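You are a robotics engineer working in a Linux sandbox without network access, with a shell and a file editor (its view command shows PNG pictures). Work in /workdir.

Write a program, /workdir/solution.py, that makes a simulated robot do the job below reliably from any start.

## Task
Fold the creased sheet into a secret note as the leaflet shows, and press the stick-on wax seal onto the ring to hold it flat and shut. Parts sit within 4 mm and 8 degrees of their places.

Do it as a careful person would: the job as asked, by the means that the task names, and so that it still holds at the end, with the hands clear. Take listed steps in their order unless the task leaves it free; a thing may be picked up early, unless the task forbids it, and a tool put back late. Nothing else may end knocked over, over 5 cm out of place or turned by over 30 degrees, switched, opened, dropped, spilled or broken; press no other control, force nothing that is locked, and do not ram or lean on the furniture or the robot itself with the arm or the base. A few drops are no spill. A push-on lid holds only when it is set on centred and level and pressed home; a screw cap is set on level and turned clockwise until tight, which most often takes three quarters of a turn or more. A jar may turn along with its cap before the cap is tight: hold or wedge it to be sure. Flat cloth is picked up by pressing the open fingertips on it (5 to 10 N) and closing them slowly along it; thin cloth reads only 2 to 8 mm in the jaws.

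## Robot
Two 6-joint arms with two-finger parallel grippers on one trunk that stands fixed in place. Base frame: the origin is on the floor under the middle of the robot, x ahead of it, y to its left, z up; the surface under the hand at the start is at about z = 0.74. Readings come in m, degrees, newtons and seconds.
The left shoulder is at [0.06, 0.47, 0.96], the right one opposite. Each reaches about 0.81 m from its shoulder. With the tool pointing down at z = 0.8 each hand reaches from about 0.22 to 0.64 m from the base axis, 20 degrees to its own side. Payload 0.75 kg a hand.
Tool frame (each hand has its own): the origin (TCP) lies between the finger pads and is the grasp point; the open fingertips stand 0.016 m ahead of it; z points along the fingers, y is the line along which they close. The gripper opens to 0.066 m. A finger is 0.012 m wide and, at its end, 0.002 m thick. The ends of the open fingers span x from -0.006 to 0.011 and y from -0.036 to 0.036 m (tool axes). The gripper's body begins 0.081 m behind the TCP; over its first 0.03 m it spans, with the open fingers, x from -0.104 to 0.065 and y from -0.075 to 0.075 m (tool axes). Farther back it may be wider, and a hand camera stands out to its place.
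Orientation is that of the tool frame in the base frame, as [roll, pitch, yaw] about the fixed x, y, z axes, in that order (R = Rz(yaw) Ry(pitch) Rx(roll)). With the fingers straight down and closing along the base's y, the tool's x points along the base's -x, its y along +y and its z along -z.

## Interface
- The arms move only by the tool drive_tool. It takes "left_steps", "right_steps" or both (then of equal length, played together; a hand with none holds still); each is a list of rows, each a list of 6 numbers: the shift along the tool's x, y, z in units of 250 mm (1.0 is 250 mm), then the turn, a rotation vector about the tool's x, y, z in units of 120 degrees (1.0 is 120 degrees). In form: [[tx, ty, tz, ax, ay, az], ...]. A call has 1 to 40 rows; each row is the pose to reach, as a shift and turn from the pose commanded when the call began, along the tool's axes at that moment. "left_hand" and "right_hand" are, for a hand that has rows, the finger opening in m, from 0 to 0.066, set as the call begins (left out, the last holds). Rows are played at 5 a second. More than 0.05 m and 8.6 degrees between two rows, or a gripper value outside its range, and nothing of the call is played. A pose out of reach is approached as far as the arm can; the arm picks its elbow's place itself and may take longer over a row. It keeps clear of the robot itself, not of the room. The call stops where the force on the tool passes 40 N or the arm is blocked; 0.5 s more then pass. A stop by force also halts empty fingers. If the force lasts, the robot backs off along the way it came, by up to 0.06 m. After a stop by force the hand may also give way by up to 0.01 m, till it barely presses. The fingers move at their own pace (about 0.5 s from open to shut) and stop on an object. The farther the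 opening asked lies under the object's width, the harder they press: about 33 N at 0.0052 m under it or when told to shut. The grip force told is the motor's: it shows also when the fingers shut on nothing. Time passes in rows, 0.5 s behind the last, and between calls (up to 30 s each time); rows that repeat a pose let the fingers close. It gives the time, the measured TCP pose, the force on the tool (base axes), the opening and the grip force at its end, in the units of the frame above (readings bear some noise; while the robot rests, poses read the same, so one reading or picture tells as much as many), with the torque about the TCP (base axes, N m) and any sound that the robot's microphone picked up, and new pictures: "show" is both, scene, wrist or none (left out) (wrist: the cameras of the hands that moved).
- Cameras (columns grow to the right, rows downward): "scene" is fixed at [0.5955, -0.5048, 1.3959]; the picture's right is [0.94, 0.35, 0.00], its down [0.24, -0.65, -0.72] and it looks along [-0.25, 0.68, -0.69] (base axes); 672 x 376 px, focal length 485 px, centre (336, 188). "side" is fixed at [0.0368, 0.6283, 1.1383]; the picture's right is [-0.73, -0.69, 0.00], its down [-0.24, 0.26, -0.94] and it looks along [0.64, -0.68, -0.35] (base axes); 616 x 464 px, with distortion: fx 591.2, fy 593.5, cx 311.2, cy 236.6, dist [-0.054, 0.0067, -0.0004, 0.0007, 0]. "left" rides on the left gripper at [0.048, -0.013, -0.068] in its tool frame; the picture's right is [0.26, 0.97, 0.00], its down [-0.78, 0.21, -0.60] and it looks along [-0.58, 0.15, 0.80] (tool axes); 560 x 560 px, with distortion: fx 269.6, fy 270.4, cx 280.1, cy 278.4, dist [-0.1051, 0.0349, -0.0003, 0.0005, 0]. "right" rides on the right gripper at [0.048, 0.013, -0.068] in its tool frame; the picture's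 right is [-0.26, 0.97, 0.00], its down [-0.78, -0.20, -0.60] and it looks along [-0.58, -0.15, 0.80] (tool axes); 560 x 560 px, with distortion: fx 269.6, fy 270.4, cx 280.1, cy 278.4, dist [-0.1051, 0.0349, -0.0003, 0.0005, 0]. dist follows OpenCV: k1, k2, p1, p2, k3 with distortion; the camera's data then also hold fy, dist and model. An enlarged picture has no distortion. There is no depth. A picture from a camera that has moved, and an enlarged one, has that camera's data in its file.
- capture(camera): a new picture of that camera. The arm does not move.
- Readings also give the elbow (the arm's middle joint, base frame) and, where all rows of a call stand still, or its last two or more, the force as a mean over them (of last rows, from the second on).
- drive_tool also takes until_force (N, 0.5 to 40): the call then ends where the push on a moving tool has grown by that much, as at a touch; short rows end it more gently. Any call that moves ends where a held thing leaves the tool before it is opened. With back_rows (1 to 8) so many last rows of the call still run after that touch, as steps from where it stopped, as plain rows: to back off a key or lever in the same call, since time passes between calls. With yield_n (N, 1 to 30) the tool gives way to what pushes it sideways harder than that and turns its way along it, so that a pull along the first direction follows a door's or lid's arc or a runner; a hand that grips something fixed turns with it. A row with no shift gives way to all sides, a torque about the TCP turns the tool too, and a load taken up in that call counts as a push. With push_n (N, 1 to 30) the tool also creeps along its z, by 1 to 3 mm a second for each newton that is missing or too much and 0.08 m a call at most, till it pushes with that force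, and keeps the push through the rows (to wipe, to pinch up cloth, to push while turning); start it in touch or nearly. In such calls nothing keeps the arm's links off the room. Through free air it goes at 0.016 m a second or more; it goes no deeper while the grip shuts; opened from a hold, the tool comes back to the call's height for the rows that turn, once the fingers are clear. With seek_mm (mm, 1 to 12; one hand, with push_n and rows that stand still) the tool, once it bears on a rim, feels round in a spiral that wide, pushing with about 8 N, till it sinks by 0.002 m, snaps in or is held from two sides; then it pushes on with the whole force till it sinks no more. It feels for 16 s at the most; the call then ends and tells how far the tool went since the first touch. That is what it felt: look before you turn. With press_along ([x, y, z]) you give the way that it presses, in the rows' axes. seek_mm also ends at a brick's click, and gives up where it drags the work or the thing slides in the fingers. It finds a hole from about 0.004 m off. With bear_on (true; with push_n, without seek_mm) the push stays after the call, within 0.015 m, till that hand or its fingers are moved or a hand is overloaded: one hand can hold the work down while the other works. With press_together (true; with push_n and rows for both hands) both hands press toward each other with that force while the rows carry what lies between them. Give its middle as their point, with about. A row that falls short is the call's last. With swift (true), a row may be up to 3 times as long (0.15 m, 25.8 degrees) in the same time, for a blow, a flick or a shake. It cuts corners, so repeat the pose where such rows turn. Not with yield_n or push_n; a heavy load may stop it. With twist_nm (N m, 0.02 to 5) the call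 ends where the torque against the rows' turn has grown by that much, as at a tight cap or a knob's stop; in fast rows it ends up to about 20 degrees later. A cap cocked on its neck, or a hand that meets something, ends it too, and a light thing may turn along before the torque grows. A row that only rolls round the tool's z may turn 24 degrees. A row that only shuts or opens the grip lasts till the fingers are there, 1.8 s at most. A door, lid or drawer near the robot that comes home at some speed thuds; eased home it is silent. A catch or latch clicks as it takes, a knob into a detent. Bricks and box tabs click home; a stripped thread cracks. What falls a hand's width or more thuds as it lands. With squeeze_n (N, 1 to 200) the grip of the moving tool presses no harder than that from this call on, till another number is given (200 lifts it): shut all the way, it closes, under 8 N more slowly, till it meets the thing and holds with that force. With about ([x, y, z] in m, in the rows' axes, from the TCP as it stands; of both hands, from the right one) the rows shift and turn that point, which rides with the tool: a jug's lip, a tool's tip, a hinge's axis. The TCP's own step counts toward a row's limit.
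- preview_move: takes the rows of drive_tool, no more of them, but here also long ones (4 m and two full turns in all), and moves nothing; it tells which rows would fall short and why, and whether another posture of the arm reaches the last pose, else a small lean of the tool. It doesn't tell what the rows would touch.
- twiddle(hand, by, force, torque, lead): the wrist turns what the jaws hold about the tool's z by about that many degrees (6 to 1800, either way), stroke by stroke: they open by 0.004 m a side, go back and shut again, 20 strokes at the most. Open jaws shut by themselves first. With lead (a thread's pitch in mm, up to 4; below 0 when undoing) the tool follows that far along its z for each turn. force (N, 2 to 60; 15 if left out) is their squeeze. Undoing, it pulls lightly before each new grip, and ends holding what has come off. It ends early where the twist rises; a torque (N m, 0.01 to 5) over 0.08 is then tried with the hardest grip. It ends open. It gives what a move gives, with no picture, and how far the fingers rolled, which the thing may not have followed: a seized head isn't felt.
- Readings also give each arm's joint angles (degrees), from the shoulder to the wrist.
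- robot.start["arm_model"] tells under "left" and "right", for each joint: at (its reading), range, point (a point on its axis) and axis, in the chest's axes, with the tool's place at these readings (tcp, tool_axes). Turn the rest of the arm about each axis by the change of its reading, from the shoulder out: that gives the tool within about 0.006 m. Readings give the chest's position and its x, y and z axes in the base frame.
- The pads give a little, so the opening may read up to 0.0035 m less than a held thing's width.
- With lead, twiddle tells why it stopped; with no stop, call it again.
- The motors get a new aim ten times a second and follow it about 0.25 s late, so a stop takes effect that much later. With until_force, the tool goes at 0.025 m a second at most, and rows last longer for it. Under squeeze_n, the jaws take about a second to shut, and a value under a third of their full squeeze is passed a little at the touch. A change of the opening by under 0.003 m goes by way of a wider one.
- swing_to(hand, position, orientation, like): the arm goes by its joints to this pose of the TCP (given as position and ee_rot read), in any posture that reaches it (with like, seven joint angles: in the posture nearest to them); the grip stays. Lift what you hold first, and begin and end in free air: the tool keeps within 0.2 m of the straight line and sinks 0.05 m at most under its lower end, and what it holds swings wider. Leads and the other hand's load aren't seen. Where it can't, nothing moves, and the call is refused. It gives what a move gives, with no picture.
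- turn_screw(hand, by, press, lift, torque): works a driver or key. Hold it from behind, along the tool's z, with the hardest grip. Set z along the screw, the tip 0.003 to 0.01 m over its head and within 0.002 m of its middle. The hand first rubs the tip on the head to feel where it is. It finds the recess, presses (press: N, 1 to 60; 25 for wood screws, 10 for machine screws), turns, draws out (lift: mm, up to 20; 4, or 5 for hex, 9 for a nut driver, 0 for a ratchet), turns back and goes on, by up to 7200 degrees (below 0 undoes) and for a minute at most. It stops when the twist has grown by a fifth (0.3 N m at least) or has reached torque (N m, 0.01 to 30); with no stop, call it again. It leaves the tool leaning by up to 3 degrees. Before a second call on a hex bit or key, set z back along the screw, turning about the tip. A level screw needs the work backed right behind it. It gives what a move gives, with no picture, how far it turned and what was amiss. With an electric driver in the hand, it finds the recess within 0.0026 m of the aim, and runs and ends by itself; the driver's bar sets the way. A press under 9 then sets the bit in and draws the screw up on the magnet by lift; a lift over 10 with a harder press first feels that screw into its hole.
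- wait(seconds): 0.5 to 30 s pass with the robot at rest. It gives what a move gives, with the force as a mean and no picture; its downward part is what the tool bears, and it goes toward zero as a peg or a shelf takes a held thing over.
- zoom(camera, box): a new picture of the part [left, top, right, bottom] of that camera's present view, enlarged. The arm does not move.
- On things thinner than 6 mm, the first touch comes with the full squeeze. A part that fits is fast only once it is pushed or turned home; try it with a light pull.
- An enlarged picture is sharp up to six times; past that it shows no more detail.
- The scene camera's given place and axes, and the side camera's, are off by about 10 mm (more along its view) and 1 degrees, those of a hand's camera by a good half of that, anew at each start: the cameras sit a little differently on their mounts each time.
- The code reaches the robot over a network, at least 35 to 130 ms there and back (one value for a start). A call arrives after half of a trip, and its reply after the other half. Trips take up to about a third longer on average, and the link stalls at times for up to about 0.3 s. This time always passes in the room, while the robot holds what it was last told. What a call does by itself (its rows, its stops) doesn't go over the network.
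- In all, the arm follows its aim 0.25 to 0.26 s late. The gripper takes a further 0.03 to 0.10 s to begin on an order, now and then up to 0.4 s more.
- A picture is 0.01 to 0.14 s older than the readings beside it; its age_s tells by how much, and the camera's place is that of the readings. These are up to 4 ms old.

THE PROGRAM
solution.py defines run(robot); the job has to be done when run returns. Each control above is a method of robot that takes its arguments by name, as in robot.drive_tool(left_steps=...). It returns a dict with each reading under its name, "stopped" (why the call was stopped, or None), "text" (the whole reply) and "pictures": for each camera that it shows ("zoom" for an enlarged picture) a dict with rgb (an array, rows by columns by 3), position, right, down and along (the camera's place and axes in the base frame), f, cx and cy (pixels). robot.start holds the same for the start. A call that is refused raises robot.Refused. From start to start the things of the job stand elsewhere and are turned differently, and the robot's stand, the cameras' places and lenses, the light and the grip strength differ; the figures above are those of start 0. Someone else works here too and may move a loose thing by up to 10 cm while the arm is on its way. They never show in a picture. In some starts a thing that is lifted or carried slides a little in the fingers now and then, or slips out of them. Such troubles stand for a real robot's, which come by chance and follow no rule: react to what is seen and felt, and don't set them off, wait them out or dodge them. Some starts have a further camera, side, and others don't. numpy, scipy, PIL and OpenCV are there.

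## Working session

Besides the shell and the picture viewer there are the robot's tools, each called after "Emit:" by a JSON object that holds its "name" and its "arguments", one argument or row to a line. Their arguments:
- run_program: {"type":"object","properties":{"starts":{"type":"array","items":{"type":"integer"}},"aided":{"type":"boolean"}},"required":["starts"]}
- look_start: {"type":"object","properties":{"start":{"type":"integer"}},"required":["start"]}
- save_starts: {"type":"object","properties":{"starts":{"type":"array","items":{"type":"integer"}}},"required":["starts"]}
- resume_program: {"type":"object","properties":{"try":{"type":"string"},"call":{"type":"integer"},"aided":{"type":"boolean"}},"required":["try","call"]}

Start 0 reads:
t: 0.0
left_position: [0.3598, 0.2123, 1.0435]
left_ee_rot: [179.5, -0.7, 179.9]
left_contact_force: [-1.1, -0.5, 0.4]
left_torque: [-0.02, 0.02, -0.02]
left_gripper_width: 0.066
left_grasp_force: 0.1
left_joint angles: [40.7, 7.5, 0.0, 83.7, 0.1, 89.7, 40.5]
left_elbow: [0.1333, 0.4049, 1.2477]
right_position: [0.3277, -0.1308, 0.9889]
right_ee_rot: [-179.3, -0.4, -179.8]
right_contact_force: [-1.4, -0.5, -0.7]
right_torque: [0.04, -0.06, 0.0]
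right_gripper_width: 0.0661
right_grasp_force: 0.1
right_joint angles: [51.8, 15.7, 0.0, 82.8, -0.1, 82.4, 51.5]
right_elbow: [0.146, -0.362, 1.2303]
chest position: [-0.0001, 0.0003, 0.9602]
chest axes: [[1.0, 0.0, 0.0], [0.0, 1.0, 0.0], [0.0, 0.0, 1.0]]
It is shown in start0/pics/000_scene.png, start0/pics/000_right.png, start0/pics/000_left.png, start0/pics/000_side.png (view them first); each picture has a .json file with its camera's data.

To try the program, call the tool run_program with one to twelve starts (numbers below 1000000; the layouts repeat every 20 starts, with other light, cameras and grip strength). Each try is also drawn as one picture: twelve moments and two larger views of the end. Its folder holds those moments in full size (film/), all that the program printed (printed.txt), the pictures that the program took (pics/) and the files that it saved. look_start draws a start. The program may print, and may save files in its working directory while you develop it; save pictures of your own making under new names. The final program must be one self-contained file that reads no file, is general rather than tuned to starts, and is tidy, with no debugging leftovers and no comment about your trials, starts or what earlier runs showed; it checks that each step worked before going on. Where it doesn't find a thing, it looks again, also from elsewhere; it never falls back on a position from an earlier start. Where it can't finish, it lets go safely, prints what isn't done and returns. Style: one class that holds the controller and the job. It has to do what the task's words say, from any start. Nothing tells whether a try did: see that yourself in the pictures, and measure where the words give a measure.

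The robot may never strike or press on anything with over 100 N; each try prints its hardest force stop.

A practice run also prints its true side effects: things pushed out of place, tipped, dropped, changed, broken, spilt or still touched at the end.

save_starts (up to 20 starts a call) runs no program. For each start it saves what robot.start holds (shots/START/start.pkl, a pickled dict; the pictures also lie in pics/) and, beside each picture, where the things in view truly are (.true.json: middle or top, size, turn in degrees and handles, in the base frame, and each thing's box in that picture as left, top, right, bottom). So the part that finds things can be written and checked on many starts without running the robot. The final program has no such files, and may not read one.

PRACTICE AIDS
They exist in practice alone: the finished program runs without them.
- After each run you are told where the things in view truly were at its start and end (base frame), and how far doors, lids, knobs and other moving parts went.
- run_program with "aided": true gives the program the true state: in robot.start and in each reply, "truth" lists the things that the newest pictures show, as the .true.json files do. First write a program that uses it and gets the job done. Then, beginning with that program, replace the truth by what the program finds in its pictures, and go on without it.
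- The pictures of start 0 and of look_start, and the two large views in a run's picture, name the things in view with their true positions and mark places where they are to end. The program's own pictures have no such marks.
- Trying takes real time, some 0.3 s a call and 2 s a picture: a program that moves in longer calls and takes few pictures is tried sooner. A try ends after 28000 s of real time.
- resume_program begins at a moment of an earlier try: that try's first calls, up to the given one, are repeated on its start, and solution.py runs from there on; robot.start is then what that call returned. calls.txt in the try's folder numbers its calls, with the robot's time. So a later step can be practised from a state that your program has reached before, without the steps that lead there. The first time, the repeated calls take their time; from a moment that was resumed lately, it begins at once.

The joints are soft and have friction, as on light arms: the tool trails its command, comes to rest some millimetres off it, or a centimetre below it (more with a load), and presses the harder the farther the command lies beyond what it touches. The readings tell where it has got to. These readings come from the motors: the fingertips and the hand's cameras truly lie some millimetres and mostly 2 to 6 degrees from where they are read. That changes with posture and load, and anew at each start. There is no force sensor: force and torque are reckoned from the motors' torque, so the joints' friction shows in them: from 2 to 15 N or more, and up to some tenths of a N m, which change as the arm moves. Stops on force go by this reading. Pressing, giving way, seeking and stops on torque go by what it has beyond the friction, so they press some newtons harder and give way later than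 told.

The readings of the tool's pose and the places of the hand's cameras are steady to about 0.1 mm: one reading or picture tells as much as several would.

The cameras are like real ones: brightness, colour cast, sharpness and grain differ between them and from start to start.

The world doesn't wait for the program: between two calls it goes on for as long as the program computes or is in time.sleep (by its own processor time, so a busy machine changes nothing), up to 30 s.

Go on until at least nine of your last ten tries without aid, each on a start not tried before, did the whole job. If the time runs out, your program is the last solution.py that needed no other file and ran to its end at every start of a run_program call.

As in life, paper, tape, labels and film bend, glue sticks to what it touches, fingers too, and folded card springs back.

```bash
cd /workdir; ls -laR . | head -50; cat start0/pics/*.json; nproc; free -g
```

```text
.:
total 16
drwxr-xr-x  4 agent agent 4096 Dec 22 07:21 .
drwxr-xr-x 22 root  root  4096 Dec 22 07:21 ..
drwxr-xr-x  2 agent agent 4096 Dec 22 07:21 pics
drwxr-xr-x  3 agent agent 4096 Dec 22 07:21 start0

./pics:
total 8
drwxr-xr-x 2 agent agent 4096 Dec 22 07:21 .
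drwxr-xr-x 4 agent agent 4096 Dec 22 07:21 ..

./start0:
total 12
drwxr-xr-x 3 agent agent 4096 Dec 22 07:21 .
drwxr-xr-x 4 agent agent 4096 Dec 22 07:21 ..
drwxr-xr-x 2 agent agent 4096 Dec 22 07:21 pics

./start0/pics:
total 1444
drwxr-xr-x 2 agent agent   4096 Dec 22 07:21 .
drwxr-xr-x 3 agent agent   4096 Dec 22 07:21 ..
-rw-r--r-- 1 agent agent    273 Jan  1  1970 000_left.json
-rw-r--r-- 1 agent agent 373010 Jan  1  1970 000_left.png
-rw-r--r-- 1 agent agent    279 Jan  1  1970 000_right.json
-rw-r--r-- 1 agent agent 366816 Jan  1  1970 000_right.png
-rw-r--r-- 1 agent agent    198 Jan  1  1970 000_scene.json
-rw-r--r-- 1 agent agent 314606 Jan  1  1970 000_scene.png
-rw-r--r-- 1 agent agent    277 Jan  1  1970 000_side.json
-rw-r--r-- 1 agent agent 392204 Jan  1  1970 000_side.png
{"position": [0.3133, 0.1988, 1.112], "right": [-0.2545, 0.967, 0.0119], "down": [0.7835, 0.199, 0.5887], "along": [0.567, 0.1592, -0.8082], "f": 269.6, "cx": 280.1, "cy": 278.4, "fy": 270.4, "dist": [-0.1051, 0.0349, -0.0003, 0.0005, 0], "model": "radial", "age_s": 0.045}{"position": [0.2809, -0.1176, 1.0563], "right": [0.2522, 0.9675, -0.0142], "down": [0.7817, -0.195, 0.5924], "along": [0.5704, -0.1605, -0.8056], "f": 269.6, "cx": 280.1, "cy": 278.4, "fy": 270.4, "dist": [-0.1051, 0.0349, -0.0003, 0.0005, 0], "model": "radial", "age_s": 0.025}{"position": [0.5955, -0.5048, 1.3959], "right": [0.9384, 0.3455, 0.0], "down": [0.2398, -0.6514, -0.7198], "along": [-0.2487, 0.6755, -0.6941], "f": 484.9, "cx": 336.0, "cy": 188.0, "age_s": 0.044}{"position": [0.0368, 0.6283, 1.1383], "right": [-0.7279, -0.6857, 0.0], "down": [-0.2405, 0.2553, -0.9365], "along": [0.6421, -0.6817, -0.3507], "f": 591.2, "cx": 311.2, "cy": 236.6, "fy": 593.5, "dist": [-0.054, 0.0067, -0.0004, 0.0007, 0], "model":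 "radial", "age_s": 0.028}2
               total        used        free      shared  buff/cache   available
Mem:               3           0           3           0           0           3
Swap:              0           0           0
```

View /workdir/start0/pics/000_scene.png

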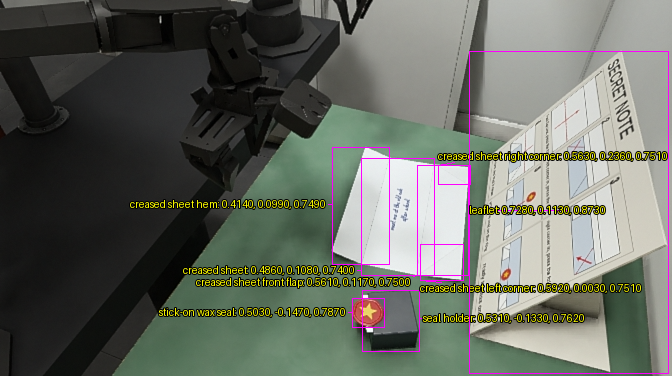

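View /workdir/start0/pics/000_right.png

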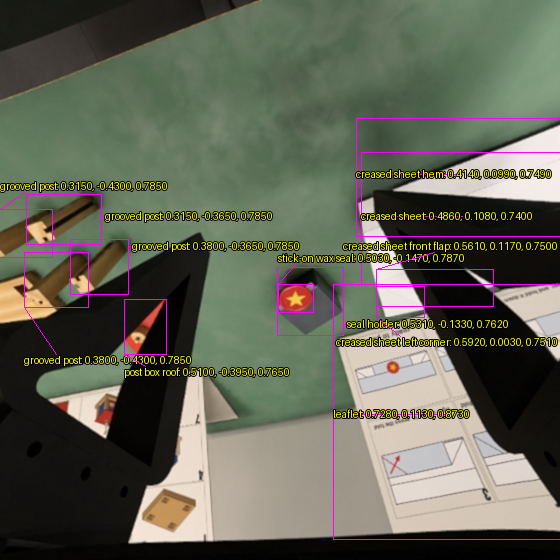

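View /workdir/start0/pics/000_left.png

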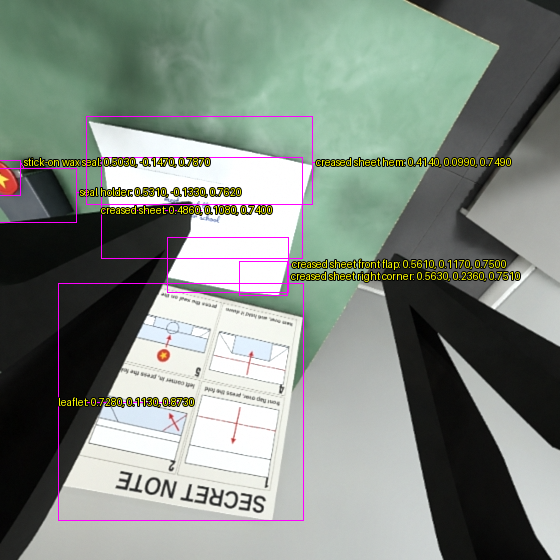

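View /workdir/start0/pics/000_side.png

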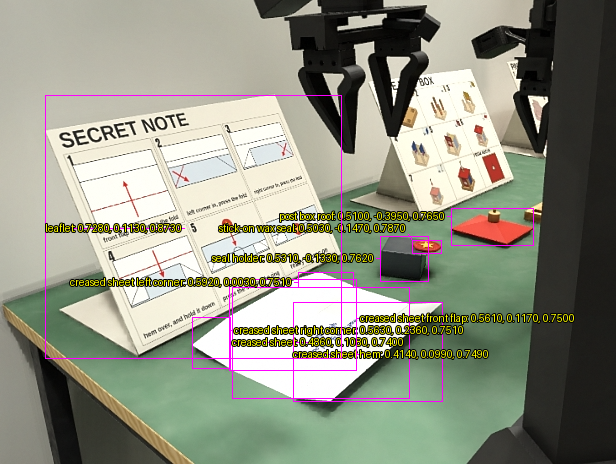

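Emit:
{"name": "save_starts", "arguments": {
  "starts": [0,1,2,3,4,5,6,7,8,9,10,11,12,13,14,15,16,17,18,19]
}}

```text
shots/0: start.pkl, pics/000_scene.true.json, pics/000_right.true.json, pics/000_left.true.json, pics/000_side.true.json
shots/1: start.pkl, pics/000_scene.true.json, pics/000_right.true.json, pics/000_left.true.json, pics/000_side.true.json
shots/2: start.pkl, pics/000_scene.true.json, pics/000_right.true.json, pics/000_left.true.json, pics/000_side.true.json
shots/3: start.pkl, pics/000_scene.true.json, pics/000_right.true.json, pics/000_left.true.json, pics/000_side.true.json
shots/4: start.pkl, pics/000_scene.true.json, pics/000_right.true.json, pics/000_left.true.json, pics/000_side.true.json
shots/5: start.pkl, pics/000_scene.true.json, pics/000_right.true.json, pics/000_left.true.json, pics/000_side.true.json
shots/6: start.pkl, pics/000_scene.true.json, pics/000_right.true.json, pics/000_left.true.json, pics/000_side.true.json
shots/7: start.pkl, pics/000_scene.true.json, pics/000_right.true.json, pics/000_left.true.json, pics/000_side.true.json
shots/8: start.pkl, pics/000_scene.true.json, pics/000_right.true.json, pics/000_left.true.json, pics/000_side.true.json
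shots/9: start.pkl, pics/000_scene.true.json, pics/000_right.true.json, pics/000_left.true.json, pics/000_side.true.json
shots/10: start.pkl, pics/000_scene.true.json, pics/000_right.true.json, pics/000_left.true.json, pics/000_side.true.json
shots/11: start.pkl, pics/000_scene.true.json, pics/000_right.true.json, pics/000_left.true.json, pics/000_side.true.json
shots/12: start.pkl, pics/000_scene.true.json, pics/000_right.true.json, pics/000_left.true.json, pics/000_side.true.json
shots/13: start.pkl, pics/000_scene.true.json, pics/000_right.true.json, pics/000_left.true.json, pics/000_side.true.json
shots/14: start.pkl, pics/000_scene.true.json, pics/000_right.true.json, pics/000_left.true.json, pics/000_side.true.json
shots/15: start.pkl, pics/000_scene.true.json, pics/000_right.true.json, pics/000_left.true.json, pics/000_side.true.json
shots/16: start.pkl, pics/000_scene.true.json, pics/000_right.true.json, pics/000_left.true.json, pics/000_side.true.json
shots/17: start.pkl, pics/000_scene.true.json, pics/000_right.true.json, pics/000_left.true.json, pics/000_side.true.json
shots/18: start.pkl, pics/000_scene.true.json, pics/000_right.true.json, pics/000_left.true.json, pics/000_side.true.json
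shots/19: start.pkl, pics/000_scene.true.json, pics/000_right.true.json, pics/000_left.true.json, pics/000_side.true.json
```

```bash
cd /workdir; ls -R shots | head -40; cat shots/0/pics/*scene*.true.json; python3 -c "
import pickle
d=pickle.load(open('shots/0/start.pkl','rb'))
for k,v in d.items():
    if k!='pictures': print(k,v)
print({k:list(v.keys()) for k,v in d['pictures'].items()})
"
```

```text
shots:
0
1
10
11
12
13
14
15
16
17
18
19
2
3
4
5
6
7
8
9

shots/0:
pics
start.pkl

shots/0/pics:
000_left.json
000_left.png
000_left.true.json
000_right.json
000_right.png
000_right.true.json
000_scene.json
000_scene.png
000_scene.true.json
000_side.json
000_side.png
000_side.true.json

{"time_s": 0.0, "things": [{"name": "creased sheet", "centre": [0.486, 0.108, 0.74], "size": [0.279, 0.092, 0.0], "yaw": 97.0, "tilt": 0, "foot_top_z": [0.74, 0.74], "box": [361, 158, 434, 275]}, {"name": "stick-on wax seal", "centre": [0.503, -0.147, 0.787], "size": [0.046, 0.046, 0.004], "yaw": -65.0, "tilt": 0, "foot_top_z": [0.785, 0.789], "box": [352, 298, 384, 327]}, {"name": "seal holder", "centre": [0.531, -0.133, 0.762], "size": [0.07, 0.073, 0.045], "yaw": -65.0, "tilt": 0, "foot_top_z": [0.74, 0.785], "box": [362, 290, 419, 351]}, {"name": "grooved post", "centre": [0.315, -0.365, 0.785], "size": [0.02, 0.02, 0.09], "yaw": 0.0, "tilt": 0, "foot_top_z": [0.74, 0.83]}, {"name": "creased sheet hem", "centre": [0.414, 0.099, 0.749], "handles": [[0.397, 0.097, 0.756]], "moves": "turns", "axis": [-0.12, 0.99, 0.0], "pivot": [0.44, 0.103, 0.741], "now": 19.9, "shut_open": [180.0, 0.0], "box": [332, 147, 389, 264]}, {"name": "grooved post", "centre": [0.38, -0.365, 0.785], "size": [0.02, 0.02, 0.09], "yaw": 180.0, "tilt": 0, "foot_top_z": [0.74, 0.83]}, {"name": "creased sheet right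 corner", "centre": [0.563, 0.236, 0.751], "handles": [[0.578, 0.254, 0.749]], "moves": "turns", "axis": [0.75, -0.62, 0.22], "pivot": [0.553, 0.224, 0.751], "now": -16.0, "shut_open": [-180.0, 0.0], "box": [438, 165, 470, 184]}, {"name": "grooved post", "centre": [0.315, -0.43, 0.785], "size": [0.02, 0.02, 0.09], "yaw": -90.0, "tilt": 0, "foot_top_z": [0.74, 0.83]}, {"name": "creased sheet front flap", "centre": [0.561, 0.117, 0.75], "moves": "turns", "axis": [0.12, -0.99, 0.0], "pivot": [0.531, 0.114, 0.74], "now": 17.8, "shut_open": [180.0, 0.0], "box": [417, 165, 468, 275]}, {"name": "grooved post", "centre": [0.38, -0.43, 0.785], "size": [0.02, 0.02, 0.09], "yaw": -90.0, "tilt": 0, "foot_top_z": [0.74, 0.83]}, {"name": "creased sheet left corner", "centre": [0.592, 0.003, 0.751], "handles": [[0.611, -0.011, 0.749]], "moves": "turns", "axis": [-0.58, -0.78, -0.22], "pivot": [0.579, 0.012, 0.751], "now": -16.0, "shut_open": [-180.0, 0.0], "box": [420, 244, 463, 280]}, {"name": "post box roof", "centre": [0.51, -0.395, 0.765], "size": [0.116, 0.116, 0.05], "yaw": -90.0, "tilt": 0, "foot_top_z": [0.74, 0.79]}, {"name": "leaflet", "centre": [0.728, 0.113, 0.873], "size": [0.42, 0.193, 0.265], "yaw": -86.0, "tilt": 0, "foot_top_z": [0.74, 1.005], "box": [469, 51, 668, 373]}]}stopped None
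text t: 0.0
left_position: [0.3598, 0.2123, 1.0435]
left_ee_rot: [179.5, -0.7, 179.9]
left_contact_force: [-1.1, -0.5, 0.4]
left_torque: [-0.02, 0.02, -0.02]
left_gripper_width: 0.066
left_grasp_force: 0.1
left_joint angles: [40.7, 7.5, 0.0, 83.7, 0.1, 89.7, 40.5]
left_elbow: [0.1333, 0.4049, 1.2477]
right_position: [0.3277, -0.1308, 0.9889]
right_ee_rot: [-179.3, -0.4, -179.8]
right_contact_force: [-1.4, -0.5, -0.7]
right_torque: [0.04, -0.06, 0.0]
right_gripper_width: 0.0661
right_grasp_force: 0.1
right_joint angles: [51.8, 15.7, 0.0, 82.8, -0.1, 82.4, 51.5]
right_elbow: [0.146, -0.362, 1.2303]
chest position: [-0.0001, 0.0003, 0.9602]
chest axes: [[1.0, 0.0, 0.0], [0.0, 1.0, 0.0], [0.0, 0.0, 1.0]]
t 0.0
left_position [0.3598, 0.2123, 1.0435]
left_ee_rot [179.5, -0.7, 179.9]
left_contact_force [-1.1, -0.5, 0.4]
left_torque [-0.02, 0.02, -0.02]
left_gripper_width 0.066
left_grasp_force 0.1
left_joint angles [40.7, 7.5, 0.0, 83.7, 0.1, 89.7, 40.5]
left_elbow [0.1333, 0.4049, 1.2477]
right_position [0.3277, -0.1308, 0.9889]
right_ee_rot [-179.3, -0.4, -179.8]
right_contact_force [-1.4, -0.5, -0.7]
right_torque [0.04, -0.06, 0.0]
right_gripper_width 0.0661
right_grasp_force 0.1
right_joint angles [51.8, 15.7, 0.0, 82.8, -0.1, 82.4, 51.5]
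right_elbow [0.146, -0.362, 1.2303]
chest position [-0.0001, 0.0003, 0.9602]
chest axes [[1.0, 0.0, 0.0], [0.0, 1.0, 0.0], [0.0, 0.0, 1.0]]
arm_model {'left': {'at': [40.65, 7.51, 0.0, 83.67, 0.07, 89.68, 40.53], 'range': [[-175.0, 175.0], [-104.0, 70.0], [0.0, 0.0], [2.0, 178.0], [-175.0, 175.0], [-105.0, 126.0], [-175.0, 175.0]], 'point': [[0.06, 0.47, -0.0481], [0.06, 0.47, 0.0], [0.06, 0.47, 0.0], [0.1346, 0.406, 0.2896], [0.2862, 0.2757, 0.2855], [0.3621, 0.2106, 0.2835], [0.3608, 0.2115, 0.1787]], 'axis': [[0.0, 0.0, -1.0], [0.6515, 0.7587, 0.0], [0.0, 0.0, 0.0], [0.6515, 0.7587, 0.0], [-0.7585, 0.6514, 0.0206], [0.6515, 0.7587, -0.0013], [0.0122, -0.0087, 0.9999]], 'slides': [False, False, False, False, False, False, False], 'tcp': [0.3597, 0.2123, 0.0837], 'tool_axes': [[-0.9999, 0.0014, 0.0114], [0.0015, 1.0, 0.0087], [-0.0114, 0.0087, -0.9999]]}, 'right': {'at': [51.78, 15.66, 0.0, 82.79, -0.08, 82.43, 51.52], 'range': [[-175.0, 175.0], [-104.0, 70.0], [0.0, 0.0], [2.0, 178.0], [-175.0, 175.0], [-105.0, 126.0], [-175.0, 175.0]], 'point': [[0.06, -0.47, -0.048], [0.06, -0.47, 0.0], [0.06, -0.47, 0.0], [0.1456, -0.3613, 0.2728], [0.268, -0.2059, 0.2434], [0.3292, -0.1282, 0.2287], [0.3283, -0.1296, 0.1239]], 'axis': [[0.0, 0.0, 1.0], [-0.7856, 0.6187, 0.0], [0.0, 0.0, 0.0], [-0.7856, 0.6187, 0.0], [0.612, 0.7771, -0.147], [-0.7857, 0.6186, -0.0013], [-0.0085, -0.0129, -0.9999]], 'slides': [False, False, False, False, False, False, False], 'tcp': [0.3276, -0.1308, 0.029], 'tool_axes': [[-1.0, -0.0037, 0.0078], [-0.0038, 0.9999, -0.0129], [-0.0077, -0.0129, -0.9999]]}}
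{'scene': ['position', 'right', 'down', 'along', 'f', 'cx', 'cy', 'age_s', 'rgb'], 'right': ['position', 'right', 'down', 'along', 'f', 'cx', 'cy', 'fy', 'dist', 'model', 'age_s', 'rgb'], 'left': ['position', 'right', 'down', 'along', 'f', 'cx', 'cy', 'fy', 'dist', 'model', 'age_s', 'rgb'], 'side': ['position', 'right', 'down', 'along', 'f', 'cx', 'cy', 'fy', 'dist', 'model', 'age_s', 'rgb']}
```

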